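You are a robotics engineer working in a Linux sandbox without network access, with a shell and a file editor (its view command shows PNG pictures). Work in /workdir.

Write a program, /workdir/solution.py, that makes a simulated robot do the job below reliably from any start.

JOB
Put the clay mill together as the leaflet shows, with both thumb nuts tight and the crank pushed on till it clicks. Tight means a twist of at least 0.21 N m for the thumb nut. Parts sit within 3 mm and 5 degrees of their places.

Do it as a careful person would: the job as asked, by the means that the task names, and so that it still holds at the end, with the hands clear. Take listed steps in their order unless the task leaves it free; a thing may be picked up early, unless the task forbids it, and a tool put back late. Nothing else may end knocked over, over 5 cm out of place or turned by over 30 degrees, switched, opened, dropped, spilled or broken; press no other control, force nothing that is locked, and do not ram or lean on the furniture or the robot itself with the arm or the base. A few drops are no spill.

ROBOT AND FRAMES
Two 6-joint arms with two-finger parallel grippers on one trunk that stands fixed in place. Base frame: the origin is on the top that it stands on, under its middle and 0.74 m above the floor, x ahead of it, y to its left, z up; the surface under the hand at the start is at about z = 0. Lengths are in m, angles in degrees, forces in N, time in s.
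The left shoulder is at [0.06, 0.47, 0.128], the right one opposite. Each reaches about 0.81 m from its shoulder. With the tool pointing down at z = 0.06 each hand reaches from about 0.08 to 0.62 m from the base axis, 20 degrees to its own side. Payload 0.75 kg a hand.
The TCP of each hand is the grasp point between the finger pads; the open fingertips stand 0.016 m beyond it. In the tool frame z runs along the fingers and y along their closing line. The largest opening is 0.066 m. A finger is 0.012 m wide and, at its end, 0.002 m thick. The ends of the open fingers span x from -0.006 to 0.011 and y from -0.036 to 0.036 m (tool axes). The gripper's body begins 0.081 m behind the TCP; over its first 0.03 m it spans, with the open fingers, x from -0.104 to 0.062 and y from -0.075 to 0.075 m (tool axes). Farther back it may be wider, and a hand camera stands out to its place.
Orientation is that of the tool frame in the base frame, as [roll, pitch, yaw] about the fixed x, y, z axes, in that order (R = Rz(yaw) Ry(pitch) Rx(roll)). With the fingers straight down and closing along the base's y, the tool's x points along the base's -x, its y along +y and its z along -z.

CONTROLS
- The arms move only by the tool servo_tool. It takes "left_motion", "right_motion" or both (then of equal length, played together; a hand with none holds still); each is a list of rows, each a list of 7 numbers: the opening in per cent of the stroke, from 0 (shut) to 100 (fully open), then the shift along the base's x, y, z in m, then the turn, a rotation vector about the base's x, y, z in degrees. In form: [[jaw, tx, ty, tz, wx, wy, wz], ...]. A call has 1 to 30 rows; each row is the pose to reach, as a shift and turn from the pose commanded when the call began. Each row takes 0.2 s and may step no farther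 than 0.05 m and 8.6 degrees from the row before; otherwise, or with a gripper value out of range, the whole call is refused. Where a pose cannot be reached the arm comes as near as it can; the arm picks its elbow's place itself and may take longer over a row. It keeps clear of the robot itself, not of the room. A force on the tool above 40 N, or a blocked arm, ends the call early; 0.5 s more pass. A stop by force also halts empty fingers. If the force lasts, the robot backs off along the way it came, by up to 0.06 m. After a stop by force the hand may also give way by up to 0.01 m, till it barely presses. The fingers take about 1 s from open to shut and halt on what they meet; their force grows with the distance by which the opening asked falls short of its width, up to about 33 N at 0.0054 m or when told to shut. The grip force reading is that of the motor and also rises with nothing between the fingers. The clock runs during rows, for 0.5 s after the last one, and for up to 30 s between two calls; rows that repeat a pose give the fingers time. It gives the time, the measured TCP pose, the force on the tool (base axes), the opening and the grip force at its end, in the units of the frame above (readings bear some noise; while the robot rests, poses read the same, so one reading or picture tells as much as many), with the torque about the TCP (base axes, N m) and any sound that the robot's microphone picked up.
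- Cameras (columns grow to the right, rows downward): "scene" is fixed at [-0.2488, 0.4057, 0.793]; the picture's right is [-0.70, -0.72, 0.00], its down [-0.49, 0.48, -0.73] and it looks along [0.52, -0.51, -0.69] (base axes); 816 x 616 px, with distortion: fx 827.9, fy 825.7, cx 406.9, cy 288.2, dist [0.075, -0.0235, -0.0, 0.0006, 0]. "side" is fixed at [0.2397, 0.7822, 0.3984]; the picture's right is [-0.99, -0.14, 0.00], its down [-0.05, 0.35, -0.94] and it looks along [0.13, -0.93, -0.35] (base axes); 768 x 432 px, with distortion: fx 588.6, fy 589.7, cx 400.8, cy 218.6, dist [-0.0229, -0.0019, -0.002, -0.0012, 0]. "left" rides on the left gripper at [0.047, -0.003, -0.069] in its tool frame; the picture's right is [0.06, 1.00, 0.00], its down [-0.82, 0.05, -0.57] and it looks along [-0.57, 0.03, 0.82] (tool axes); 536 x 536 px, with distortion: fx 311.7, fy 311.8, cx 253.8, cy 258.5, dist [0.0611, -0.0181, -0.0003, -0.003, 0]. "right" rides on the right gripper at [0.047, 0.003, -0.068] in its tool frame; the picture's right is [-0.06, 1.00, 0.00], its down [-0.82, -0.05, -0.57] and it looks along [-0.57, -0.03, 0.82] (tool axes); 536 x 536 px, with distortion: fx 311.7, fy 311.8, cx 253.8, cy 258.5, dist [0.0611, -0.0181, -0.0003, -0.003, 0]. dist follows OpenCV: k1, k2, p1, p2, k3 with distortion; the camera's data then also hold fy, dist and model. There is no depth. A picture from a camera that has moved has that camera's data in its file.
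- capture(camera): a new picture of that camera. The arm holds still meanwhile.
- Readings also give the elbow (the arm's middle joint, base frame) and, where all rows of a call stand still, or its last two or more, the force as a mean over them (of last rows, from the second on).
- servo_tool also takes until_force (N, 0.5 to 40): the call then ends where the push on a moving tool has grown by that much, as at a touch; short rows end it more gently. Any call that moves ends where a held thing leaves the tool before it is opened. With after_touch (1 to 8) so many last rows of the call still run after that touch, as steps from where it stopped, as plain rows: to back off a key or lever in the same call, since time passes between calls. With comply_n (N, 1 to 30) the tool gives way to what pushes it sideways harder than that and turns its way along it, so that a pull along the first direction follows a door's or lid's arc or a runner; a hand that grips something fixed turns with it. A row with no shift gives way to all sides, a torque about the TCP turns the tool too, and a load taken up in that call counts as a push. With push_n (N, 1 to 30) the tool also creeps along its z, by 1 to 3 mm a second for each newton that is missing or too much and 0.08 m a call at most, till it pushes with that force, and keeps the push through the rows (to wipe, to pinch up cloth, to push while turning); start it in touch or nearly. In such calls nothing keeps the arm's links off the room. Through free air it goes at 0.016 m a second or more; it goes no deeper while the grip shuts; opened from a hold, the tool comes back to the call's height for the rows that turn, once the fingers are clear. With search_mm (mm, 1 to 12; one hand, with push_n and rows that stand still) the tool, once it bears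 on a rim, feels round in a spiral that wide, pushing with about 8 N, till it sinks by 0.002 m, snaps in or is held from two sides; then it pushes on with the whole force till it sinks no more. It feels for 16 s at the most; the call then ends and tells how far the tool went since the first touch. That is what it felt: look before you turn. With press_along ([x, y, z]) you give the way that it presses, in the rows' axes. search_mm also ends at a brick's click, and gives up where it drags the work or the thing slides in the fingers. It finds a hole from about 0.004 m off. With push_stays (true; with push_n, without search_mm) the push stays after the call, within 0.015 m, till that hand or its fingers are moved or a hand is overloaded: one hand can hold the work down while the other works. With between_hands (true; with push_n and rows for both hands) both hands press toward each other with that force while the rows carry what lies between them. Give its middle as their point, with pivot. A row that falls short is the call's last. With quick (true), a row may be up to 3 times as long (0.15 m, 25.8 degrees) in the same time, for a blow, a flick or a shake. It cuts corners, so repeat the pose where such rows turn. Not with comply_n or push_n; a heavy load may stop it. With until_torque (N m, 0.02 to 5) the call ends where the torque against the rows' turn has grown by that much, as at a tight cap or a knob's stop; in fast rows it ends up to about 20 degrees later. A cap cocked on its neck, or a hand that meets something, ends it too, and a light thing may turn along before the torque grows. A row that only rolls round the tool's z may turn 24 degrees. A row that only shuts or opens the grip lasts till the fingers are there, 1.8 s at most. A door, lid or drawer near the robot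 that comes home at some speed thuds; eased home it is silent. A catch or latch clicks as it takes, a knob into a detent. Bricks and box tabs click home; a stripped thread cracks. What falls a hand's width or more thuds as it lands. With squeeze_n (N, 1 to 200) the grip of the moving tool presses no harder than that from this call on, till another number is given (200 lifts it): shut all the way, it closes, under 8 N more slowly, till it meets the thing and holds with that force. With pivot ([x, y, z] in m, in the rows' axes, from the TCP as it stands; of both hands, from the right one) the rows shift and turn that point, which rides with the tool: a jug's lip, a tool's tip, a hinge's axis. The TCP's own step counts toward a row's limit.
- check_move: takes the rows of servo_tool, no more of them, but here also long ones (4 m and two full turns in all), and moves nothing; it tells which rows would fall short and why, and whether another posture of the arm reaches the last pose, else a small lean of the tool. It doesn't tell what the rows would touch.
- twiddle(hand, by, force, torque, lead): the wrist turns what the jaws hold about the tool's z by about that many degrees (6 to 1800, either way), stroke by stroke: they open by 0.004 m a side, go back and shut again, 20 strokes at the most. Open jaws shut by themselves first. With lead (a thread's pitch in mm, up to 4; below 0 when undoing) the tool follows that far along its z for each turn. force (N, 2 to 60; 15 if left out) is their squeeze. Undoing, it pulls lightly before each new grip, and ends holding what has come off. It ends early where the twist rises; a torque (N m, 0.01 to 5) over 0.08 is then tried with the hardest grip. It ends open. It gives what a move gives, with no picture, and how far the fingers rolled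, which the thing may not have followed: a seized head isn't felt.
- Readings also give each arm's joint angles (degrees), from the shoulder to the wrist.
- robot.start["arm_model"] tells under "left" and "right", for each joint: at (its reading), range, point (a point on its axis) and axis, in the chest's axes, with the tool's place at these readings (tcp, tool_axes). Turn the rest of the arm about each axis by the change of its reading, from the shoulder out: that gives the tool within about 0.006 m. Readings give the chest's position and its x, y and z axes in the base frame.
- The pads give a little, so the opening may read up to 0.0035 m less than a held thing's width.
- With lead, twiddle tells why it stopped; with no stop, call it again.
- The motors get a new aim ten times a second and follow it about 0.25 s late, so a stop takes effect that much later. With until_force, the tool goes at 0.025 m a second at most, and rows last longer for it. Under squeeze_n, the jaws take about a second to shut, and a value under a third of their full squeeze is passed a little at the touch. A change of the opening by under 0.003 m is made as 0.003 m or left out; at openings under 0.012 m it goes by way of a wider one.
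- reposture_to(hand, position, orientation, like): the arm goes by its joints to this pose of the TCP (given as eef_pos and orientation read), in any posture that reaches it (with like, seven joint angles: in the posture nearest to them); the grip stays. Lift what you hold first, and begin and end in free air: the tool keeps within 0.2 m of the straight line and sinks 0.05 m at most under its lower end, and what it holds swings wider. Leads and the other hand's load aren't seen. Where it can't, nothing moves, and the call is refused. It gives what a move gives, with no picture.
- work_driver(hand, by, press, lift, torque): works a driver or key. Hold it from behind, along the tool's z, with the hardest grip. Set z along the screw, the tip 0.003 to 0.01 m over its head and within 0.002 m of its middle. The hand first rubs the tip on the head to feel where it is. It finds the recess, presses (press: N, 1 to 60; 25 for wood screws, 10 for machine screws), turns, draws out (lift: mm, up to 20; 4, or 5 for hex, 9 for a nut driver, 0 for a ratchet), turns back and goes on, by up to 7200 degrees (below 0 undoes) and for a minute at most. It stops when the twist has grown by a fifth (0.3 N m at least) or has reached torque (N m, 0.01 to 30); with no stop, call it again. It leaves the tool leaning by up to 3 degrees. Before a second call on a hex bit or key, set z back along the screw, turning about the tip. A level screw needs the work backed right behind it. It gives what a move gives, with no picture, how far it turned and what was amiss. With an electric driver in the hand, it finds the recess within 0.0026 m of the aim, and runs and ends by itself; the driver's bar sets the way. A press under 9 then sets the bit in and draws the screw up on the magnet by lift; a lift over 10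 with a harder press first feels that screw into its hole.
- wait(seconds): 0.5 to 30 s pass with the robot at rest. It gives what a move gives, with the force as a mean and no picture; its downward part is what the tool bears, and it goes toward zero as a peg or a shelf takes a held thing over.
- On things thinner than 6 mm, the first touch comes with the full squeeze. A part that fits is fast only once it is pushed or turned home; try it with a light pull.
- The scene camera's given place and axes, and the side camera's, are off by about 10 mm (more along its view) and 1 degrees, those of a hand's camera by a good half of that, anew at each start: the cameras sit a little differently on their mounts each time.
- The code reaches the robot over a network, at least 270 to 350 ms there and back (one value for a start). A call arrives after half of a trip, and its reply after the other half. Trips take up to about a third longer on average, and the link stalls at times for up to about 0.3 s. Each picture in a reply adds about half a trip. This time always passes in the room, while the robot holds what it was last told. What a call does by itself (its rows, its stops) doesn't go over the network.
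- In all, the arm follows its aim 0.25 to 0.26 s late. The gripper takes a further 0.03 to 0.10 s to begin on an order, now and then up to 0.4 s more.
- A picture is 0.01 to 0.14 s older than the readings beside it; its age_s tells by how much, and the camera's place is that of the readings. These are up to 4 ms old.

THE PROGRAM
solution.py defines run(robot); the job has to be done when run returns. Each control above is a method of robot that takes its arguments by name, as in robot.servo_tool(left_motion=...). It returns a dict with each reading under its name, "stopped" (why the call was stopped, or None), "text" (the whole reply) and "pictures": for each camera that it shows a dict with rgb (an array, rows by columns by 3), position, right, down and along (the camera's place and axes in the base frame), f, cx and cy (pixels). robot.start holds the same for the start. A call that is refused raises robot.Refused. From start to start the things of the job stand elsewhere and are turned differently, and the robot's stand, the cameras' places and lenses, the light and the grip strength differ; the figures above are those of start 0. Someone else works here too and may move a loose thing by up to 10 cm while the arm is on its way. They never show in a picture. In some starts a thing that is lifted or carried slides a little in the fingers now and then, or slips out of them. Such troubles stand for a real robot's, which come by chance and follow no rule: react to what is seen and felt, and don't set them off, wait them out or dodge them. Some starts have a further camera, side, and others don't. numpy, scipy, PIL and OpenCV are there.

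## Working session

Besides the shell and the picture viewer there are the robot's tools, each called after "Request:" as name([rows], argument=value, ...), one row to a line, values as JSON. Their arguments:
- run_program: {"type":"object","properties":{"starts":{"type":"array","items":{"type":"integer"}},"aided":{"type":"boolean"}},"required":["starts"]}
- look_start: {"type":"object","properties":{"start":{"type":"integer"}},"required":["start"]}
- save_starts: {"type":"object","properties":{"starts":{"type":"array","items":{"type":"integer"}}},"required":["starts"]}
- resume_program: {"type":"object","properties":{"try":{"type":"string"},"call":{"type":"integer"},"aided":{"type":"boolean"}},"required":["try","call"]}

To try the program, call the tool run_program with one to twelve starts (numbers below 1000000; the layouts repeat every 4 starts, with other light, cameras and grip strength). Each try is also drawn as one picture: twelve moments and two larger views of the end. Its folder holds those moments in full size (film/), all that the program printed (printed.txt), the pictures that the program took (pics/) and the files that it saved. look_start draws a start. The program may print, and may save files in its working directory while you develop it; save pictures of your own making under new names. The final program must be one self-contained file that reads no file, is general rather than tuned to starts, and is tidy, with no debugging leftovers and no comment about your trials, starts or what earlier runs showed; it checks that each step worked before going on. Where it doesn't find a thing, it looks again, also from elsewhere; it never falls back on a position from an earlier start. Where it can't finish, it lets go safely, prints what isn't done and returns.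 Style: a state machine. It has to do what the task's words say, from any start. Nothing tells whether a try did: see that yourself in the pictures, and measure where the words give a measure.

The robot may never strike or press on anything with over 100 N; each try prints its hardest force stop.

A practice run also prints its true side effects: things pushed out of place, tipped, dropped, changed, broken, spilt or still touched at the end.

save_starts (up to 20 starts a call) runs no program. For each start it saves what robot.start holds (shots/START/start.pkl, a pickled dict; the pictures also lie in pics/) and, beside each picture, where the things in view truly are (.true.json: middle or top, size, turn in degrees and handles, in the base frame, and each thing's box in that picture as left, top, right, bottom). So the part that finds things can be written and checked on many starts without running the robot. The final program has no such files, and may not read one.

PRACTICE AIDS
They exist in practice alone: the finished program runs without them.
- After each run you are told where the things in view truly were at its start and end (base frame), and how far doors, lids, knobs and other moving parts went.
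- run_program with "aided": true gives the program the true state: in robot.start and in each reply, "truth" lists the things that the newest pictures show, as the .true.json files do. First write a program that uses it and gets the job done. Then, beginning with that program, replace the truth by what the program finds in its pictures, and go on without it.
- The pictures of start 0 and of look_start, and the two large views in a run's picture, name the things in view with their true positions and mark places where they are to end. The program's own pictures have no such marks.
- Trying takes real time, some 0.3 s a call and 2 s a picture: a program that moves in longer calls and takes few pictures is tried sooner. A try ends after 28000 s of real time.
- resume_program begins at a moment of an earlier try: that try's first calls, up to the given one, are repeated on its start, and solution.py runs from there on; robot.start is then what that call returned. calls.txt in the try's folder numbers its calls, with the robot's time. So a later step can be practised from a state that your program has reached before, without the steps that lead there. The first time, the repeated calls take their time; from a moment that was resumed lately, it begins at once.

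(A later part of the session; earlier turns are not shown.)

```bash
cd /workdir && ls && wc -l src/*.py && cat mk.sh && cat src/dev2.py 2>/dev/null || cat dev2.py
```

```text
R.pkl
X.pkl
__pycache__
b1.py
b1_0.pkl
b1_1.pkl
b2.py
b3.pkl
b3.py
b4.py
b5.py
b5_0.pkl
b5_1.pkl
b6.py
b7.py
b8.py
ba.py
bak
cal1.py
crop.py
data.py
dev.py
dev2.py
dry.py
ds
ds.py
ed.py
ev1.py
ev2.py
ev3.py
ev4.py
ev5.py
ev6.py
ex1.py
ex10.py
ex2.py
ex3.py
ex4.py
ex5.py
ex6.py
ex7.py
ex8.py
ex9.py
g.pkl
geo.py
h.pkl
joint.py
lib.py
m1.pkl
m2.pkl
m3.pkl
m4.pkl
m5.pkl
m6.pkl
m8.pkl
meas1.py
meas2.py
meas3.py
meas4.py
meas5.py
meas6.py
meas7.py
meas8.py
meas9.py
mk.sh
mont.py
off.py
old_geom.py
pics
pm.py
rep.py
runs
shots
solution.py
src
st1.py
st2.py
start0
t1.pkl
t1.py
t10.py
t11.py
t12.py
t13.py
t14.py
t15.py
t16.py
t17.py
t18.py
t19.py
t2.pkl
t2.py
t20.py
t21.py
t22.py
t23.py
t24.py
t25.py
t26.py
t27.py
t28.py
t29.py
t3.pkl
t3.py
t4.py
t5.py
t6.py
t7.py
t8.py
t9.py
v
xlib.py
   222 src/a_geom.py
   176 src/b_models.py
   320 src/c_vision.py
   109 src/d_arm.py
   185 src/e_hand.py
   260 src/f_parts.py
   196 src/g_plan.py
   675 src/h_job.py
  2143 total
#!/bin/bash
# mk.sh [extra python line]: dev build
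cd /workdir; cat src/[a-h]_*.py dev2.py > solution.py; [ -n "$1" ] && echo "$1" >> solution.py; [ -n "$2" ] && cat "$2" >> solution.py; python -m py_compile solution.py


import os, pickle, time, functools, traceback
np.set_printoptions(precision=2,suppress=True,linewidth=220)
class Log:
    def __init__(s,r):
        s.r=r;s.start=r.start;s.Refused=r.Refused;s.n=0;s.twists=[];s.fn='';s.t=0;s.f=open('log.pkl','wb')
        pickle.dump(('start',{},{k:v for k,v in r.start.items() if k!='pictures'},None),s.f)
    def __getattr__(s,name):
        def f(**kw):
            s.n+=1;d=getattr(s.r,name)(**kw);fn=None;s.t=d.get('time',s.t)
            if name=='wait': s.twists.append(max(d['left_wrist_torque'][2],d['right_wrist_torque'][2]))
            if name=='capture': fn=max((x for x in os.listdir('pics') if x.endswith('.png')),key=lambda x:int(x.split('_')[0]))[:-4];s.fn=fn
            pickle.dump((name,kw,{k:v for k,v in d.items() if k!='pictures'},fn),s.f);s.f.flush()
            extra=[l for l in d['text'].split('\n') if not l.startswith(('time','left_','right_','chest','taken')) and 'allow a turn' not in l and 'so far' not in l]
            if name!='check_move' and (extra or d.get('stopped')): say('   !![%d %s]'%(s.n,name),extra or d.get('stopped'))
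            if name=='check_move' and 'would fall short' in d['text']: say('   !!check',d['text'][-200:].replace('\n',' '))
            return d
        return f
DBG=open('debug.txt','w')
def say(*a): print(*a,file=DBG,flush=True)
_print=print
def print(*a,**k):
    _print(*a,**k)
    if 'file' not in k: _print('PRINT',*a,file=DBG,flush=True)
def r2(x): return round(float(x),2)
def wrap(cls,name,after):
    f=getattr(cls,name)
    def g(self,*a,**k):
        t=time.process_time();o=f(self,*a,**k)
        try: after(self,o,time.process_time()-t,*a,**k)
        except Exception: say(traceback.format_exc())
        return o
    setattr(cls,name,g)
def snap(job,state):
    "the job's state in plain data, for resume and offline work"
    mv=job.move;b=job.bench;K=KINDS
    pp=lambda p:(K.index(p.kind),p.place,0,p.score,p.eye)
    d=dict(state=state.name,n=R.n,hands=[(h.errors,h.mount,h.told,h.wood,h.jaw,h.shoulder) for h in job.hands],hand=job.hands.index(job.hand),frame=b.frame,bare=b.bare,rests=b.rests,clicked=job.hand.clicked,
       loose=[pp(p) for p in b.loose],fitted=[LEAFLET.index(s) for s in b.fitted],todo=[LEAFLET.index(s) for s in job.todo],
       plain={k:v for k,v in vars(job).items() if isinstance(v,(np.ndarray,float,int,bool,type(None))) and k not in('move','bench')})
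    if mv:
        k=mv.part.kind;d['move']=(job.hands.index(mv.hand),pp(mv.part),b.loose.index(mv.part) if mv.part in b.loose else None,mv.symmetry,(k.holds+k.spare).index(mv.hold),mv.seat and (LEAFLET.index(mv.seat) if mv.seat in LEAFLET else 13),mv.spots,0)
    pickle.dump(d,SNAP);SNAP.flush()
def restore(job,d):
    K=KINDS
    pp=lambda t:Part(K[t[0]],t[1],t[3],t[4])
    for h,(h.errors,h.mount,h.told,h.wood,h.jaw,h.shoulder) in zip(job.hands,d['hands']): pass
    job.hand=job.hands[d['hand']];b=job.bench=Bench(job.hands,d['frame']);b.bare=d['bare'];b.loose=[pp(t) for t in d['loose']]
    b.fitted=[LEAFLET[i] for i in d['fitted']];job.todo=[LEAFLET[i] for i in d['todo']];vars(job).update(d['plain']);b.rests=d.get('rests',[]);job.hand.clicked=d.get('clicked',False)
    if 'move' in d:
        h,p,i,sym,ho,se,spot,l=d['move'];p=pp(p) if i is None else b.loose[i];k=p.kind
        job.move=Move(job.hands[h],p,sym,(k.holds+k.spare)[ho],FINGER_GAP,0);job.move.seat=None if se is None else LEAFLET[se].ways_in()[ho if se==13 else 0];job.move.spots=spot
    return State[d['state']]
def snaps(path):
    f=open(path,'rb');L=[]
    while True:
        try: L.append(pickle.load(f))
        except EOFError: return L
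KINDS=list(dict.fromkeys(s.kind for s in LEAFLET))
def hook(state):
    f=getattr(Job,state.name.lower())
    def g(self):
        if self.bench: snap(self,state)
        say('%s n=%d t=%.0f %s %s'%(state.name,R.n,R.t,self.todo[0].name if self.todo else '',self.hand.side));return f(self)
    setattr(Job,state.name.lower(),g)
def off(j):
    s=j.move.seat;return difference(inverse(j.sighted)@j.hand.tool@j.held,s.place)
def desc(p): return '%s %s %d %.2f%s'%(p.kind.name[:8],p.middle.round(),yaw_of(p.place),p.score,'' if p.place[2,2]>.9 else ' UP%s'%p.place[2,:3].round())
def instrument():
    for st in State: hook(st)
    wrap(Job,'calibrate',lambda j,o,t,*a:say('  stock %.0fs'%t,j.bench.frame[:2,3],r2(yaw_of(j.bench.frame)),'missing',[k.name for k in j.bench.missing()],'; '.join(map(desc,j.bench.loose))))
    wrap(Job,'examine',lambda j,o,t,p:say('  examine %.0fs'%t,R.fn,desc(p),'->',LAST['lying'] and desc(LAST['lying'])))
    wrap(Job,'choose',lambda j,o,t:o is State.APPROACH and say('  chose %.1fs'%t,j.move.hand.side,j.move.part.middle.round(),'ease',r2(j.move.ease),'lean',r2(np.degrees(np.arccos(-j.move.tool[2,2].clip(-1,1)))),'yaw',round(yaw_of(j.move.tool@DOWN)),'w',j.move.hold.width,'spot',[(x[:2,3].round(),x[2,:3].round(1)) for x in j.move.spots[:1]]))
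    wrap(Job,'approach',lambda j,o,t:say('  again',R.fn,o.name,j.move.part.middle,r2(yaw_of(j.move.part.place)),'score',LAST.get('score')))
    wrap(Job,'last_look',lambda j,o,t:say('  there',R.fn,j.move.part.middle,r2(yaw_of(j.move.part.place)),'support',LAST.get('seek')))
    wrap(Job,'check_hold',lambda j,o,t,*a:say('  hold',R.fn,r2(o.support),r2(o.shown),'open',r2(j.hand.opening),difference(j.held,inverse(j.move.hold.tool))))
    wrap(Job,'sight_frame',lambda j,o,t,*a:say('  sight',r2(o.support),r2(o.shown),'frame',difference(j.sighted@j.move.seat.place,j.bench.frame@j.move.seat.place),*(() if j.held is None else ('off',off(j)))))
    wrap(Job,'line_up',lambda j,o,t,x:say('  lined',x,off(j),j.hand.force))
    wrap(Job,'feed',lambda j,o,t,home,out,idle,goal,*a:say('  feed to',r2(goal),'->',r2(o),'n',R.n,difference(j.hand.tool@j.held,home),'F',j.hand.force-idle))
    wrap(Job,'check_seat',lambda j,o,t,*a:say('  seat',R.fn,o[0],r2(o[1].support),r2(o[1].shown)))
    wrap(Job,'roll',lambda j,o,t,a,*b,**k:abs(a)>4 and say('  roll',round(a),o,'j6',r2(j.wrist()),j.held is not None and off(j)[:3],j.hand.force,j.hand.twist,r2(j.hand.opening)))
    wrap(Job,'twist_home',lambda j,o,t:say('  twist',o,R.twists[-16:]))
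    wrap(Job,'click',lambda j,o,t:say('  clicked'))
    def keep(name,key,f):
        g=globals()[name]
        def h(*a,**k):
            o=g(*a,**k);LAST[key]=f(o);return o
        globals()[name]=h
    keep('seek','seek',lambda o:r2(o.support));keep('match_part','score',lambda o:o and r2(o.score));keep('best_lying','lying',lambda o:o)
    go=Job.go
    def dropping(j,goal):
        key=14-len(j.todo)
        if j.held is not None and DROPS.get(key):
            share,tilt=DROPS[key].pop(0);h=j.hand;w=j.way_to(goal);tools=[t for a,b in zip([h.tool]+w,w) for t in between(a,b,22,6)]
            if share>=0:
                h.play(tools[:max(1,int(share*len(tools)))])
                if tilt: h.glide([h.tool@spin(y=tilt)] if h.reaches(h.tool@spin(y=tilt)) else [h.tool@spin(y=-tilt)])
                h.grip(WIDEST);h.grip(0);say('  DEV DROP',h.tool[:3,3]);raise Setback('dev drop')
        return go(j,goal)
    Job.go=dropping
DROPS={}
LAST={}
RESUME=None
def run(robot):
    global R,SNAP
    R=Log(robot);SNAP=open('snap.pkl','wb');instrument()
    try:
        if RESUME:
            d=[d for d in snaps('/workdir/runs/%s/snap.pkl'%RESUME[0]) if d['n']==RESUME[1]][-1];R.n=d['n']
            if 'left' not in R.start.get('pictures',{}) or 'right' not in R.start.get('pictures',{}) or 'arm_model' not in R.start:
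                st=pickle.load(open('/workdir/shots/0/start.pkl','rb'));R.start={**st,**{k:v for k,v in R.start.items() if k!='pictures'}}
                if 'left_eef_pos' not in robot.start: R.start.update({k:v for k,v in robot.wait(seconds=0.5).items() if k!='pictures'})
            job=Job(R);st=restore(job,d)
            (globals().get('experiment') or Job.run)(job,st)
        else: Job(R).run()
    except Exception: print(traceback.format_exc())
    print('calls',R.n,'time',R.t,'cpu',round(time.process_time()))
```

```bash
cd /workdir && cat src/h_job.py
```

```text
# ---------------------------------------------------------------------------
# The job, as a state machine
# ---------------------------------------------------------------------------

State = Enum("State", "CALIBRATE SURVEY CHOOSE APPROACH GRASP SET_DOWN CARRY INSERT TIGHTEN RELEASE "
                      "VERIFY CLICK STRAIGHTEN RECOVER FINISH")

# Views for the left hand, mirrored for the right: x, y, z, turn toward the middle, tilt.
FRAME_VIEWS = [(180, 100, 270, 0, 0), (300, 170, 240, 90, -10), (220, 80, 240, 45, 0), (360, 80, 220, 135, 0)]
TABLE_VIEWS = [(420, 150, 230, 45, 0), (180, 170, 270, 0, 15), (400, 300, 250, 0, 10), (420, 350, 270, 160, 15),
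               (260, 450, 230, 0, 15)]
LENS_VIEW, PARKED = (280, 300, 280, 0, 0), (280, 400, 280, 0, 0)
STIFFNESS = 1.25
ENTRY_OFFSETS = [(0, 0), (0, 0), (1, 0), (-1, 0), (0, 1), (0, -1)]
FIRM_FRAME, LOOSE_FRAME = [0.35, 0.35, 0.2, 0.09, 0.09, 0.09], [2, 2, 2, 0.5, 0.5, 0.5]
THREAD_LEAD, WRIST_STROKE = 1.25, 160.0
FIRM_TWIST, ENOUGH_TWIST, HARDEST_PUSH = 0.45, 0.32, 33.0
SETBACKS_ALLOWED, STEPS_ALLOWED = 12, 100


def view_of(hand, view):
    x, y, z, yaw, tilt = view
    return shift(x, hand.sign * y, z) @ spin(z=-hand.sign * yaw) @ spin(y=tilt) @ DOWN


def find_frame(picture):
    tint, best = paint_cover(picture, ["teal"]), Fit(HERE)
    for seed in seeds_of(picture, tint, 30, 5000, 400):
        if in_work_area(seed):
            for _, place in match_lying(picture, FRAME, HERE, ["teal"], tint, seed, 360, 50):
                fit = refine([picture], FRAME, place, [15, 15, 15, 4, 4, 10], reaches=(14, 10, 7, 5, 3, 3))
                best = max(best, fit, key=lambda other: other.support)
    return best.place if best.support > 0.6 and best.shown > 0.45 else None


class Job:
    def __init__(self, robot):
        self.hands = [Hand(robot, side) for side in ("right", "left")]
        self.hand = self.hands[0]
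        self.bench = self.move = None
        self.held = None        # the held part's pose in the tool's axes
        self.sighted = None     # the frame's pose as the working hand's camera saw it last
        self.idle = None        # the force reading with nothing touched
        self.lost_at = None     # where a missing part was last
        self.failed_in = None
        self.tight = False
        self.todo = list(LEAFLET)
        self.setbacks, self.steps = Counter(), Counter()

    def run(self, state=State.CALIBRATE):
        while state:
            self.steps[len(self.todo)] += 1
            if self.steps[len(self.todo)] > STEPS_ALLOWED or self.retries > SETBACKS_ALLOWED:
                state = State.FINISH
            try:
                state = getattr(self, state.name.lower())()
            except Setback as setback:
                state = self.set_back(state, setback)
        print("Not done: " + ", ".join(seat.name for seat in self.todo) if self.todo else "The clay mill is put together.")

    def set_back(self, state, setback):
        print(f"Setback at {self.todo[0].name if self.todo else 'the end'}, in {state.name}: {setback}")
        self.setbacks[len(self.todo)] += 1
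        if state is State.FINISH:
            return None
        if state is not State.RECOVER:
            self.failed_in = state
        return State.RECOVER if self.bench else State.CALIBRATE

    @property
    def retries(self):
        return self.setbacks[len(self.todo)]

    @property
    def lenience(self):
        """With each setback at a seat, a picture has to show a part less clearly to be believed."""
        return 0.82 ** min(self.retries, 4)

    # ----- Moving about -----

    def use(self, hand):
        """Only one hand is over the work at a time."""
        if hand is not self.hand:
            self.go(view_of(self.hand, PARKED))
            self.hand = hand
            hand.rest()

    def way_to(self, goal):
        points = hand_points(self.hand.opening)
        if self.held is not None:
            points = np.vstack([points, apply(self.held, self.move.part.kind.skin)])
        obstacles = self.bench.obstacles() if self.bench else []
        return route(self.hand, goal, points, obstacles, 20) or route(self.hand, goal, points, obstacles, 10)

    def can_get_to(self, *tools):
        """Whether the hand can get to the first pose, and straight on through the others."""
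        waypoints = all(self.hand.reaches(tool, 2) for tool in tools) and self.way_to(tools[0])
        return bool(waypoints) and self.hand.can_follow(waypoints + list(tools[1:]))

    def go(self, goal):
        waypoints = self.way_to(goal)
        if waypoints is None:
            raise Setback("there is no clear way")
        for waypoint in waypoints:
            self.hand.move(waypoint)

    def tour(self, hand, views):
        self.use(hand)
        hand.grip(WIDEST)
        for tool in views:
            if self.can_get_to(tool):
                self.go(tool)
                yield hand.look()

    def look_round(self, point, heights, count):
        """Pictures of the point from several sides, each from the lowest of these heights over it that is within reach."""
        hand = self.hand
        hand.grip(WIDEST)
        waist = hand.joints(shift(*point[:2], 100) @ DOWN)[0]
        for twist in (0, 120, -120, 60, -60):
            views = [shift(*point) @ spin(z=waist) @ spin(y=-lean) @ spin(z=twist) @ DOWN @ shift(0.3 * height - 26, 0, -height)
                     for height in heights for lean in (0, 25)]
            view = next((view for view in views if self.can_get_to(view)), None)
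            if view is not None:
                self.go(view)
                yield hand.look()
                count -= 1
                if not count:
                    return

    # ----- Finding things -----

    def calibrate(self):
        """Finds the frame, and from it what the arms' readings and the cameras are off by; then finds the parts."""
        for hand in self.hands:
            hand.rest()
            hand.move(view_of(hand, PARKED))
        sightings, shots = [], []
        for hand in self.hands:
            self.use(hand)
            self.go(view_of(hand, LENS_VIEW))
            fingers = []
            for opening in (26, WIDEST):
                hand.grip(opening)
                hand.rest()
                fingers.append((hand.shot(), hand.opening))
            shots.append((hand, fingers[1][0], hand.read, hand.opening))
            hand.wood = table_colour([shot for shot, _ in fingers])
            hand.mount = fit_mount(hand, hand.wood, fingers)
            for view in FRAME_VIEWS + TABLE_VIEWS:
                self.go(view_of(hand, view))
                shots.append((hand, hand.shot(), hand.read, hand.opening))
                picture = hand.picture(*shots[-1][1:])
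                frame = find_frame(picture)
                if frame is not None:
                    sightings.append((hand.side, hand.read, inverse(picture.camera) @ frame))
                    guess = levelled(frame, HERE)
            if sum(side == hand.side for side, _, _ in sightings) < 2:
                raise Setback(f"the {hand.side} camera doesn't find the frame")
        errors, mounts, frame = calibrate({hand.side: hand for hand in self.hands}, sightings, guess)
        for hand, error, mount in zip(self.hands, errors, mounts):
            hand.errors, hand.mount = error, mount
        bench = self.bench = Bench(self.hands, frame)
        bench.loose += bench.likeliest([part for hand, *shot in shots for part in bench.spot(hand.picture(*shot), False)], SURE)
        return State.SURVEY if bench.missing() else State.CHOOSE

    def survey(self):
        """Looks for the missing parts: first round where one was last, then all over the table, each time a little differently."""
        bench, sightings = self.bench, []
        hands = sorted(self.hands, key=lambda hand: hand is not self.hand)
        twist = spin(z=(0, 0, 40, -40, 70)[self.retries % 5])
        rounds = [self.tour(hand, [view_of(hand, view) @ twist for view in FRAME_VIEWS + TABLE_VIEWS]) for hand in hands]
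        rounds += [self.look_round(apply(bench.frame, (x, 0, 0)), (150, 200, 250), 3) for x in (80, -80)]
        if self.lost_at is not None:
            rounds.insert(0, self.look_round(self.lost_at * (1, 1, 0), (200, 250), 3))
            self.lost_at = None
        for pictures in rounds:
            sightings += [part for picture in pictures for part in bench.spot(picture, True)]
            for _ in range(3):
                for part in bench.likeliest(sightings, self.lenience * (LIKELY if pictures in rounds[-3:] else 0.5)):
                    self.examine(part)
            if not bench.missing():
                break
        if not any(part.kind is self.todo[0].kind for part in bench.loose):
            raise Setback("it isn't to be seen")
        return State.CHOOSE

    def examine(self, part):
        """Close looks from several sides tell whether it is such a part, and how it lies."""
        bench, kind, above = self.bench, part.kind, shift(*part.middle[:2], 130) @ DOWN
        self.use(max(self.hands, key=lambda hand: min(hand.joints(above)[2], 45) + (hand is self.hand)))
        pictures = list(self.look_round(part.middle, (110, 150, 200) if kind in LARGE else (75, 120, 180), 3))
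        lyings = [shift(z=PLATE[2] * bench.on_plate(part.middle)) @ lying for lying in kind.lyings]
        seen = best_lying(pictures, kind, lyings, part.middle, bench.things())
        if seen is not None and seen.score > 0.4 * self.lenience:
            bench.loose.append(seen)
        else:
            bench.doubted.append(part)

    def lose(self, part):
        self.bench.loose.remove(part)
        self.lost_at = part.middle

    # ----- Taking a part -----

    def choose(self):
        if not self.todo:
            return State.FINISH
        parts = [part for part in self.bench.loose if part.kind is self.todo[0].kind]
        if not parts:
            return State.SURVEY
        for move in self.bench.moves(self.todo[0]):
            self.use(move.hand)
            if self.can_get_to(move.tool @ shift(z=-HOVER), move.tool):
                self.move = move
                return State.APPROACH
        for part in parts:
            self.bench.doubted.append(part)
            self.lose(part)
        raise Setback("no hand can take it")

    def approach(self):
        """Looks at the chosen part from just above it; at a roller from the side, where both its ends show."""
        hand, move, part = self.hand, self.move, self.move.part
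        hand.grip(move.hold.width + 2 * move.gap)
        view = move.tool @ shift(z=-HOVER)
        if part.kind.rolls:
            views = [part.place @ spin(z=yaw) @ DOWN @ shift(-18, 0, -back) for back in (78, 120) for yaw in (0, 180)]
            views.sort(key=lambda other: other[2, 3] + 0.2 * abs(hand.joints(other)[5]))
            view = next((other for other in views if self.can_get_to(other)), view)
        self.go(view)
        seen = match_part(hand.look(), part.kind, part.place, part.middle, self.bench.things(part), 60, close=True)
        if seen is not None:
            same = min((seen.place @ symmetry for symmetry in part.kind.symmetries),
                       key=lambda place: length(difference(place, part.place)[3:]))
            change = difference(same, part.place)
            stayed = length(change[:3]) < 12 and length(change[3:]) < 10
            if seen.score > self.lenience * (0.2 if stayed else 0.3):
                part.place = same
                return State.GRASP if stayed else State.CHOOSE
        self.lose(part)
        return State.SURVEY

    def last_look(self):
        """Before the fingers go down beside the part."""
        part = self.move.part
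        spread = [2, 0.05, 1, 0.2, 0.2, 1] if part.kind.rolls else [2, 2, 0.7, 0.4, 0.4, 3]
        fit = seek(self.hand.look(), part.kind.shape, part.place, spread, axes=levelled(part.place, HERE))
        if fit.support < 0.28 * part.kind.clarity * self.lenience:
            raise Setback("it doesn't lie where it was seen")
        part.place = levelled(fit.place, part.place)

    def close_on(self, place):
        """Brings the open fingers down beside the part at this pose, and shuts them."""
        hand, hold = self.hand, self.move.hold
        tool = place @ hold.tool
        hand.must(hand.glide([tool @ shift(z=-3)], 6))
        hand.settle(tool, 0.8, 1.0, tries=5)
        if not hand.is_at(tool, 2.5, 3.5):
            raise Setback("the fingers don't get down beside it")
        hand.grip(0)
        if not -3.5 < hand.opening - hold.width < 2:
            raise Setback(f"the fingers shut to {hand.opening:.1f} mm")
        self.held = inverse(hand.tool) @ place

    def grasp(self):
        hand, move = self.hand, self.move
        if move.part.kind.rolls:
            self.go(move.tool @ shift(z=-HOVER))
        hand.move(move.tool @ shift(z=-30))
        self.last_look()
        self.close_on(move.origin)
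        self.bench.take_up(move.part)
        hand.move(shift(z=HOVER) @ hand.tool, 8)
        self.check_hold(hand.look())
        return State.CARRY if move.seat else State.SET_DOWN

    def still_holding(self):
        return self.hand.jaw == 0 and self.hand.opening > max(0.7, self.move.hold.width - 3.5)

    def check_hold(self, picture):
        """Finds how the part sits in the fingers now."""
        kind, tool = self.move.part.kind, self.hand.tool
        if not self.still_holding():
            raise Setback("it has slipped out of the fingers")
        spread = {NUT: [2, 0.6, 2, 1, 1, 1], GUIDE: [2, 0.6, 2, 1, 1.5, 1]}.get(kind, [0.05 if kind.rolls else 2, 0.6, 2, 1, 3, 1])
        fit = seek(picture, kind.shape, tool @ self.held, spread, (), (10, 6, 4, 3, 3), tool)
        self.held = inverse(tool) @ fit.place
        return fit

    def set_down(self):
        """Puts the part on the table, for another hand or another hold."""
        hand, move, kind = self.hand, self.move, self.move.part.kind
        spot = self.next_spot()
        self.go(shift(z=HOVER) @ spot @ inverse(self.held))
        self.check_hold(hand.look())
        above = shift(z=8) @ spot @ inverse(self.held)
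        hand.must(hand.glide([above], 10, until_force=8))
        hand.settle(above, 1.2, 2.5, tries=3)
        idle = hand.force
        height = self.feed(spot, UP, idle, -1.0, 4.0, 1)
        self.unload(UP, idle)
        if height > 4.5:
            move.spots = [other for other in move.spots if length(other[:2, 3] - spot[:2, 3]) > 50]
            raise Setback("something is in the way of putting it down")
        steady = np.abs(spot[2, :3]).max() > 0.99 and not kind.rolls
        lying = spot if steady else shift(z=spot[2, 3] if kind.rolls else 0)
        self.bench.lay_down(Part(kind, levelled(hand.tool @ self.held, lying), 1.0, hand.tool[:3, 3]))
        self.let_go(hand.tool @ shift(z=-HOVER))
        return State.CHOOSE

    def next_spot(self):
        for _ in range(min(20, len(self.move.spots))):
            spot = self.move.spots.pop(0)
< truncated lines 317-384 >
...ere it is when it opens."""
        press = np.clip((self.hand.force - idle) @ out, 0, 40)
        self.hand.glide([shift(*(press / STIFFNESS * out)) @ self.hand.tool], 4)

    def line_up(self, offset):
        """Holds the part just outside its entry, this far off the line to its seat; gives the pose that it is aimed at."""
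        seat = self.move.seat
        aside = shift(*(offset[0] * np.array([1, 0, 0]) + offset[1] * np.cross(seat.out, (1, 0, 0))))
        self.sight()
        self.hand.settle(self.tool_for(aside @ seat.at(seat.entry + 4)), 0.5, 2.0, seat.out, tries=3)
        return self.sighted @ aside @ seat.place

    def nearest_allowed(self, held):
        """How near home a part so held can be brought before the gripper's body meets the studs."""
        palm, assembly = apply(inverse(held), PALM_SKIN - (0, 0, 9)), self.bench.assembly(HERE)
        return next((distance for distance in range(30) if clearance(apply(self.move.seat.at(distance), palm), assembly, 5) > 2.5), 30)

    def insert(self):
        hand, seat = self.hand, self.move.seat
        boldness = 1 + 0.7 * (self.retries % 3)
        for offset in ENTRY_OFFSETS:
            home = self.line_up(boldness * np.array(offset))
            hold, out, self.idle = self.held, self.sighted[:3, :3] @ seat.out, hand.force
            if seat.kind is NUT:
                self.feed(home, out, self.idle, seat.entry - 3, 5.0, 2)
                if self.start_thread():
                    return State.TIGHTEN
            elif self.feed(home, out, self.idle, seat.entry - 5, 5.0, 4, seat.entry - 2.5) < seat.entry - 3:
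                if self.slide_home(home, out) and self.seen_home():
                    return State.RELEASE
            self.unload(out, self.idle)
            hand.move(shift(*((seat.entry + 8 - self.distance(home, out)) * out)) @ hand.tool, 6)
            if seat.kind.rolls:
                self.note_caught_end(hold)
        raise Setback("it doesn't go into its seat")

    def slide_home(self, home, out):
        """Takes a part that is in its guides the rest of the way. A bearing hugs the posts, to clear the rollers' ends."""
        hand, seat = self.hand, self.move.seat
        if seat.kind is CRANK:
            return self.feed(home, out, self.idle, 0, 6.0, 3) < 8
        nearest = self.nearest_allowed(self.held)
        if seat.kind in (MIDDLE_BEARING, TOP_BEARING):
            side, part = np.sign(seat.place[1, 3]), hand.tool @ self.held
            hand.must(hand.play([part @ shift(y=2.5 * side) @ spin(x=1.5 * side) @ inverse(self.held)] * 2))
        hand.glide([shift(*(-max(self.distance(home, out) - nearest - 7, 0) * out)) @ hand.tool], 5, until_force=8)
        reached = self.feed(home, out, self.idle, nearest + 0.3, 8.0, 4) < nearest + 2.5
        if not self.still_holding():
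            raise Setback("it has slipped out of the fingers")
        return reached

    def seen_home(self):
        """The guide and the crank would fall if let go beside their pins, so a picture has to show them home first."""
        seat = self.move.seat
        if seat.kind not in (GUIDE, CRANK):
            return True
        self.sight()
        return self.distance(self.sighted @ seat.place, self.sighted[:3, :3] @ seat.out) < 0.4 * seat.entry + 2 * (seat.kind is CRANK)

    def note_caught_end(self, hold):
        """A roller whose end came down on a bearing has tipped in the fingers: that end lies farther out than thought."""
        self.check_hold(self.hand.look())
        tipped = (inverse(hold) @ self.held)[2, 1]
        if abs(tipped) > 0.02:
            self.held = self.held @ shift(y=1.8 * np.sign(tipped))

    def release(self):
        hand, seat = self.hand, self.move.seat
        self.unload(self.sighted[:3, :3] @ seat.out, self.idle)
        self.let_go(hand.tool @ shift(z=-max(45, seat.gate[2] - 15)), 3.5 if seat.kind is CRANK else 6)
        return State.VERIFY

    # ----- The thumb nuts -----

    def roll(self, angle, stride, axis, lead=0.0, **options):
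        """Turns the hand about the upright line through a point, clockwise from above; it may follow the thread."""
        start = self.hand.tool
        tools = [shift(*axis) @ shift(z=-lead * turned / 360) @ spin(z=-turned) @ shift(*-axis) @ start
                 for turned in np.linspace(0, angle, int(np.ceil(abs(angle) / stride)) + 1)[1:]]
        return self.hand.play(tools, **options)

    def wrist(self):
        return self.hand.joints(self.hand.tool)[5]

    def nut_axis(self):
        return (self.hand.tool @ self.held)[:3, 3]

    def start_thread(self):
        """One stroke under a light push, then a light pull: the nut stays put if its thread has caught."""
        hand = self.hand
        self.roll(WRIST_STROKE - self.wrist(), 8, self.nut_axis(), THREAD_LEAD)
        hand.rest()
        self.unload(UP, self.idle)
        before = hand.tool
        hand.play(wobble(shift(z=6) @ before, [2] * 6 + [1, 0.5, 0, 0]))
        if not self.still_holding():
            raise Setback("it has slipped out of the fingers")
        if hand.tool[2, 3] - before[2, 3] < 2.5:
            hand.glide([shift(z=-6) @ hand.tool], 3)
            return True
        hand.move(shift(z=5) @ hand.tool)
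        self.roll(-WRIST_STROKE - self.wrist(), 8, self.nut_axis())
        return False

    def tighten(self):
        """One stroke: lets go, turns the wrist back, takes the nut anew and turns it on."""
        hand, seat, hold = self.hand, self.move.seat, self.move.hold
        home = self.sighted @ seat.place
        if self.held is not None:
            self.unload(UP, self.idle)
        hand.grip(hold.width + 12)
        self.held = None
        over = home @ shift(z=20) @ spin(z=yaw_of(inverse(home) @ hand.tool @ inverse(hold.tool))) @ hold.tool
        hand.move(over, 8)
        hand.must(self.roll(-WRIST_STROKE - self.wrist(), 8, home[:3, 3]))
        miss, fit = self.check_seat(hand.look(), seat)
        if fit.support < 0.35:
            raise Setback("it isn't on its stud")
        nut = self.sighted @ seat.at(np.clip(miss[2], 0, seat.entry) + 1)
        self.close_on(nut @ spin(z=yaw_of(inverse(nut) @ hand.tool @ inverse(hold.tool))))
        self.idle = hand.force
        if not self.roll(WRIST_STROKE - self.wrist(), 6, self.nut_axis(), THREAD_LEAD, until_torque=0.12):
            self.tight = self.twist_home()
        return State.RELEASE if self.tight else State.TIGHTEN

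    def twist_home(self):
        """Turns on in small steps, reading the twist at rest, till it is firm or the fingers begin to slide."""
        twists = []
        while len(twists) < 14 and max(twists, default=0) < FIRM_TWIST and self.wrist() < WRIST_STROKE + 6:
            self.roll(3, 1.5, self.nut_axis())
            self.hand.rest()
            twists.append(self.hand.twist)
        return max(twists, default=0) >= FIRM_TWIST or sum(twist > ENOUGH_TWIST for twist in twists) >= 3

    # ----- The crank -----

    def from_outside(self, point, depth, leans):
        """The steadiest pose that the hand can get to with its fingertips at this point beside the frame, and one before it."""
        for lean in leans:
            tool = self.sighted @ Hold(point, 0, spin(z=90), -lean, depth).tool
            before = shift(*(self.sighted[:3, :3] @ (0, -45, 45))) @ tool
            if self.can_get_to(before, tool):
                return tool, before
        raise Setback("the hand can't get at the crank")

    def click(self):
        """Pushes the crank's hub along the shaft with the shut fingertips, till it clicks."""
        hand, seat = self.hand, self.todo[0]
        out = self.sighted[:3, :3] @ seat.out
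        hand.grip(0)
        push, before = self.from_outside(apply(seat.place, (4.5, -26.5, 0)), 0, (60, 50, 40, 30))
        self.go(before)
        hand.move(shift(*(14 * out)) @ push, 8)
        hand.settle(shift(*(10 * out)) @ push, 0.8, 2.5, out)
        self.idle = hand.force
        for _ in range(24):
            miss = difference(push, hand.tool)[:3]
            aside = miss - out * (miss @ out)
            press = (hand.force - self.idle) @ out
            if hand.clicked or press > HARDEST_PUSH or length(aside) > 6 or miss @ out > 8:
                break
            step = (1.3 if press > 3 else 0.7) * aside - 2.5 * out
            hand.must(hand.play([shift(*(share * step)) @ hand.tool for share in (0.5, 1, 1)]))
        self.unload(out, self.idle)
        hand.move(shift(*(14 * out)) @ push, 8)
        hand.move(before, 10)
        if not hand.clicked:
            raise Setback("it doesn't click")
        return State.VERIFY

    def straighten(self):
        """Takes the crank by its handle and leads it round till it hangs straight down."""
        hand, seat = self.hand, self.todo[0]
        hand.grip(45)
        miss, _ = self.check_seat(hand.look(), seat)
        arc = [apply(seat.place @ spin(y=angle), (46, -44, 0)) for angle in np.linspace(miss[4], 0, 2 + int(abs(miss[4]) / 4))]
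        tool, before = self.from_outside(arc[0], 6, (45, 35, 55))
        self.go(before)
        hand.move(tool, 8)
        hand.settle(tool, 1.0, 2.0)
        hand.grip(21)
        tools = [shift(*(self.sighted[:3, :3] @ (point - arc[0]))) @ tool for point in arc]
        hand.must(hand.play(tools))
        hand.settle(tools[-1], 0.7, 2.0)
        hand.grip(45)
        hand.move(hand.tool @ shift(z=-60), 8)
        return State.VERIFY

    # ----- Checking a fitted part -----

    def check_seat(self, picture, seat):
        """How far the part is off its seat in the frame's axes, and the fit that tells so."""
        self.sight_frame(picture, self.sighted @ seat.place, LOOSE_FRAME)
        picture, blockers = picture.in_axes(self.sighted), self.bench.assembly(HERE)
        spread = [0.7, 3.7, 0.7, 4, 6, 2] if seat.kind is CRANK else [0.7, 0.7, 3.7, 1, 1, 1]
        starts = [seat.at(distance) for distance in np.arange(0, seat.entry + 8, 6)]
        if seat.kind is CRANK:
            swung = [start @ spin(y=angle) for start in starts[:2] for angle in range(-100, 101, 4)]
            red = paint_cover(picture, ["red"])
            starts = sorted(swung, key=lambda start: -best_shift(picture, CRANK.shape, start, ["red"], red, 2)[0])[:8]
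        best = Fit(seat.place)
        for start in starts:
            fit = refine([picture], seat.kind.shape, start, spread, blockers, (8, 5, 3, 3))
            best = fit if fit.support > best.support + 0.15 and fit.shown > 0.15 else best
            if best.support > 0.8:
                break
        return difference(best.place, seat.place), best

    def verify(self):
        """Looks at the seat; in doubt, from other sides too."""
        hand, seat = self.hand, self.todo[0]

        def seated(miss):
            return abs(miss[4]) < 3 if seat.kind is CRANK else -5 < miss[2] < 2.7 and length(miss[3:]) < 3.5

        looks = [self.check_seat(hand.look(), seat)]
        if looks[0][1].support < 0.5 or not seated(looks[0][0]):
            middle = apply(self.sighted @ seat.place, seat.kind.shape.middle)
            looks += [self.check_seat(picture, seat) for picture in self.look_round(middle, (100, 140, 180), 2)]
        miss, fit = max(looks, key=lambda look: look[1].support + 0.15 * seated(look[0]))
        if fit.support < 0.33 + 0.12 * self.lenience:
            self.lost_at = apply(self.sighted @ seat.place, (0, 0, 0))
            raise Setback("it isn't in its seat")
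        if seat.kind is NUT and not (self.tight and seated(miss)):
            self.tight = False
            return State.TIGHTEN
        if seat.kind is CRANK and not (hand.clicked and seated(miss)):
            return State.STRAIGHTEN if hand.clicked else State.CLICK
        if not seated(miss):
            hold = self.move.hold
            place = self.sighted @ seat.at(max(miss[2], self.nearest_allowed(inverse(hold.tool))))
            hand.grip(hold.width + 12)
            self.go(place @ hold.tool @ shift(z=-max(35, seat.gate[2] - 25)))
            self.close_on(place)
            return State.INSERT
        self.bench.fitted.append(self.todo.pop(0))
        self.lost_at = None
        return State.CHOOSE

    # ----- When things go wrong, and the end -----

    def withdraw(self):
        """Takes the hand, and what it holds, back out the way it came."""
        hand, seat = self.hand, self.move.seat
        if self.failed_in in (State.INSERT, State.TIGHTEN, State.RELEASE):
            home, out = self.sighted @ seat.place @ self.move.hold.tool, self.sighted[:3, :3] @ seat.out
            way = max(seat.entry + 10 - (hand.tool[:3, 3] - home[:3, 3]) @ out, 0)
            hand.glide([shift(*(way * out)) @ hand.tool], 8)
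            hand.glide([shift(*(self.sighted[:3, :3] @ (seat.gate - (seat.entry + 10) * seat.out))) @ hand.tool], 8)
        elif self.failed_in in (State.CLICK, State.STRAIGHTEN) or hand.tool[2, 3] < 70:
            hand.glide([hand.tool @ shift(z=-40) if self.held is None else shift(z=40) @ hand.tool], 10)

    def recover(self):
        """A part still in the hand is put back. One that is gone is looked for: in its seat, or on the table."""
        hand, move, failed_in = self.hand, self.move, self.failed_in
        hand.rest()
        if failed_in is State.SURVEY and move and move.carried and move.seat not in self.bench.fitted:
            self.use(move.hand)
            return State.VERIFY
        if move is None or failed_in in (State.SURVEY, State.CHOOSE):
            return State.CHOOSE
        self.bench.failures[move.hand, move.hold, id(move.symmetry)] += 1
        mounted = failed_in in (State.TIGHTEN, State.RELEASE, State.CLICK, State.STRAIGHTEN)
        if self.held is not None and self.still_holding() and not mounted:
            self.withdraw()
            move.spots = move.spots or [move.origin] + self.bench.set_downs(move, move.part.kind.upright)
            return State.SET_DOWN
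        dropped, self.held = self.held is not None and not mounted, None
        if dropped:
            self.lost_at = hand.tool[:3, 3]
        elif move.part in self.bench.loose:
            self.lose(move.part)
        hand.grip(min(move.hold.width + 14, WIDEST))
        self.withdraw()
        over_seat = dropped and move.seat and length(self.lost_at[:2] - (self.bench.frame @ move.seat.place @ move.hold.tool)[:2, 3]) < 45
        if mounted or over_seat or (failed_in is State.VERIFY and self.lost_at is None):
            return State.VERIFY
        return State.SURVEY if self.bench.missing() else State.CHOOSE

    def finish(self):
        """A part still in the hand is lowered till something bears it; then the hand moves clear."""
        hand = self.hand
        hand.rest()
        if self.held is not None:
            hand.glide([shift(z=15 - hand.tool[2, 3]) @ hand.tool], 5, until_force=6)
            self.let_go(shift(z=60) @ hand.tool)
        self.go(view_of(hand, PARKED))
        return None


def run(robot):
    Job(robot).run()
```

```bash
cd /workdir && sed -n 312,388p src/h_job.py; ./mk.sh && tail -3 solution.py
```

```text
        return State.CHOOSE

    def next_spot(self):
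        for _ in range(min(20, len(self.move.spots))):
            spot = self.move.spots.pop(0)
            if self.can_get_to(shift(z=HOVER) @ spot @ inverse(self.held), spot @ inverse(self.held)):
                return spot
        raise Setback("there is no place to put it")

    def let_go(self, away, gap=6.0):
        self.hand.grip(self.move.hold.width + 2 * gap)
        self.held = None
        self.hand.move(away, 8)

    # ----- Fitting a part -----

    def sight(self):
        """One picture tells both where the part sits in the hand and where the frame stands from there."""
        picture = self.hand.look()
        self.check_hold(picture)
        self.sight_frame(picture, self.hand.tool @ self.held, LOOSE_FRAME if self.move.part.kind is NUT else FIRM_FRAME)

    def sight_frame(self, picture, part_at, spread):
        blockers = self.bench.assembly(self.sighted)[1:] + [(self.move.part.kind.shape, part_at)]
        fit = refine([picture], FRAME, self.sighted, spread, blockers, (8, 5, 3, 3), self.bench.frame)
        if fit.support > 0.5:
            self.sighted = fit.place
        return fit

    def tool_for(self, place):
        """Where the hand has to be for the held part to have this place in the frame."""
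        return self.sighted @ place @ inverse(self.held)

    def carry(self):
        hand, seat = self.hand, self.move.seat
        self.sighted, self.tight, hand.clicked, self.move.carried = self.bench.frame, False, False, True
        if seat.kind is NUT:
            self.held = self.held @ spin(z=-WRIST_STROKE - hand.joints(self.tool_for(seat.place))[5])
        gate = shift(*seat.gate) @ seat.place
        self.go(self.tool_for(gate))
        self.sight()
        if seat.kind.rolls:
            hand.settle(self.tool_for(gate), 1.5, 8)
        aside = seat.gate - seat.out * (seat.gate @ seat.out)
        hand.move(self.tool_for(shift(*aside) @ seat.at(seat.entry + 10)), 8)
        return State.INSERT

    def distance(self, home, out):
        return float(((self.hand.tool @ self.held)[:3, 3] - home[:3, 3]) @ out)

    def feed(self, home, out, idle, goal, force, patience, guided=np.inf):
        """Moves the part toward home, circling, with this force at most: till the goal, or till it goes no farther.

        Farther out than the distance where its guides take over, it is steered along the line to home."""
        hand, stalled = self.hand, 0
        distance = self.distance(home, out)
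        for _ in range(30):
            if distance <= goal or stalled >= patience:
                break
            press = (hand.force - idle) @ out
            step = np.clip((force - press) / STIFFNESS, -4, min(8, distance - goal + 2.5))
            radii = np.r_[[2.0 + 1.2 * stalled] * 8, 1.5, 1.0, 0.5, 0.0]
            shares = np.minimum(np.arange(1, 13) / 6, 1)
            aside = home[:3, 3] + distance * out - (hand.tool @ self.held)[:3, 3]
            way = 0.8 * aside * (distance > guided) - step * out
            hand.must(hand.play([shift(*(share * way)) @ tool for share, tool in zip(shares, wobble(hand.tool, radii, out))]))
            last, distance = distance, self.distance(home, out)
            pressing = (hand.force - idle) @ out > 0.6 * force
            stalled = stalled + 1 if last - distance < 0.6 and (pressing or distance < 1) else 0
        return distance

    def unload(self, out, idle):
        """Takes the push off the part, so that the hand stays where it is when it opens."""
        press = np.clip((self.hand.force - idle) @ out, 0, 40)
        self.hand.glide([shift(*(press / STIFFNESS * out)) @ self.hand.tool], 4)

    def line_up(self, offset):
        else: Job(R).run()
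    except Exception: print(traceback.format_exc())
    print('calls',R.n,'time',R.t,'cpu',round(time.process_time()))
```

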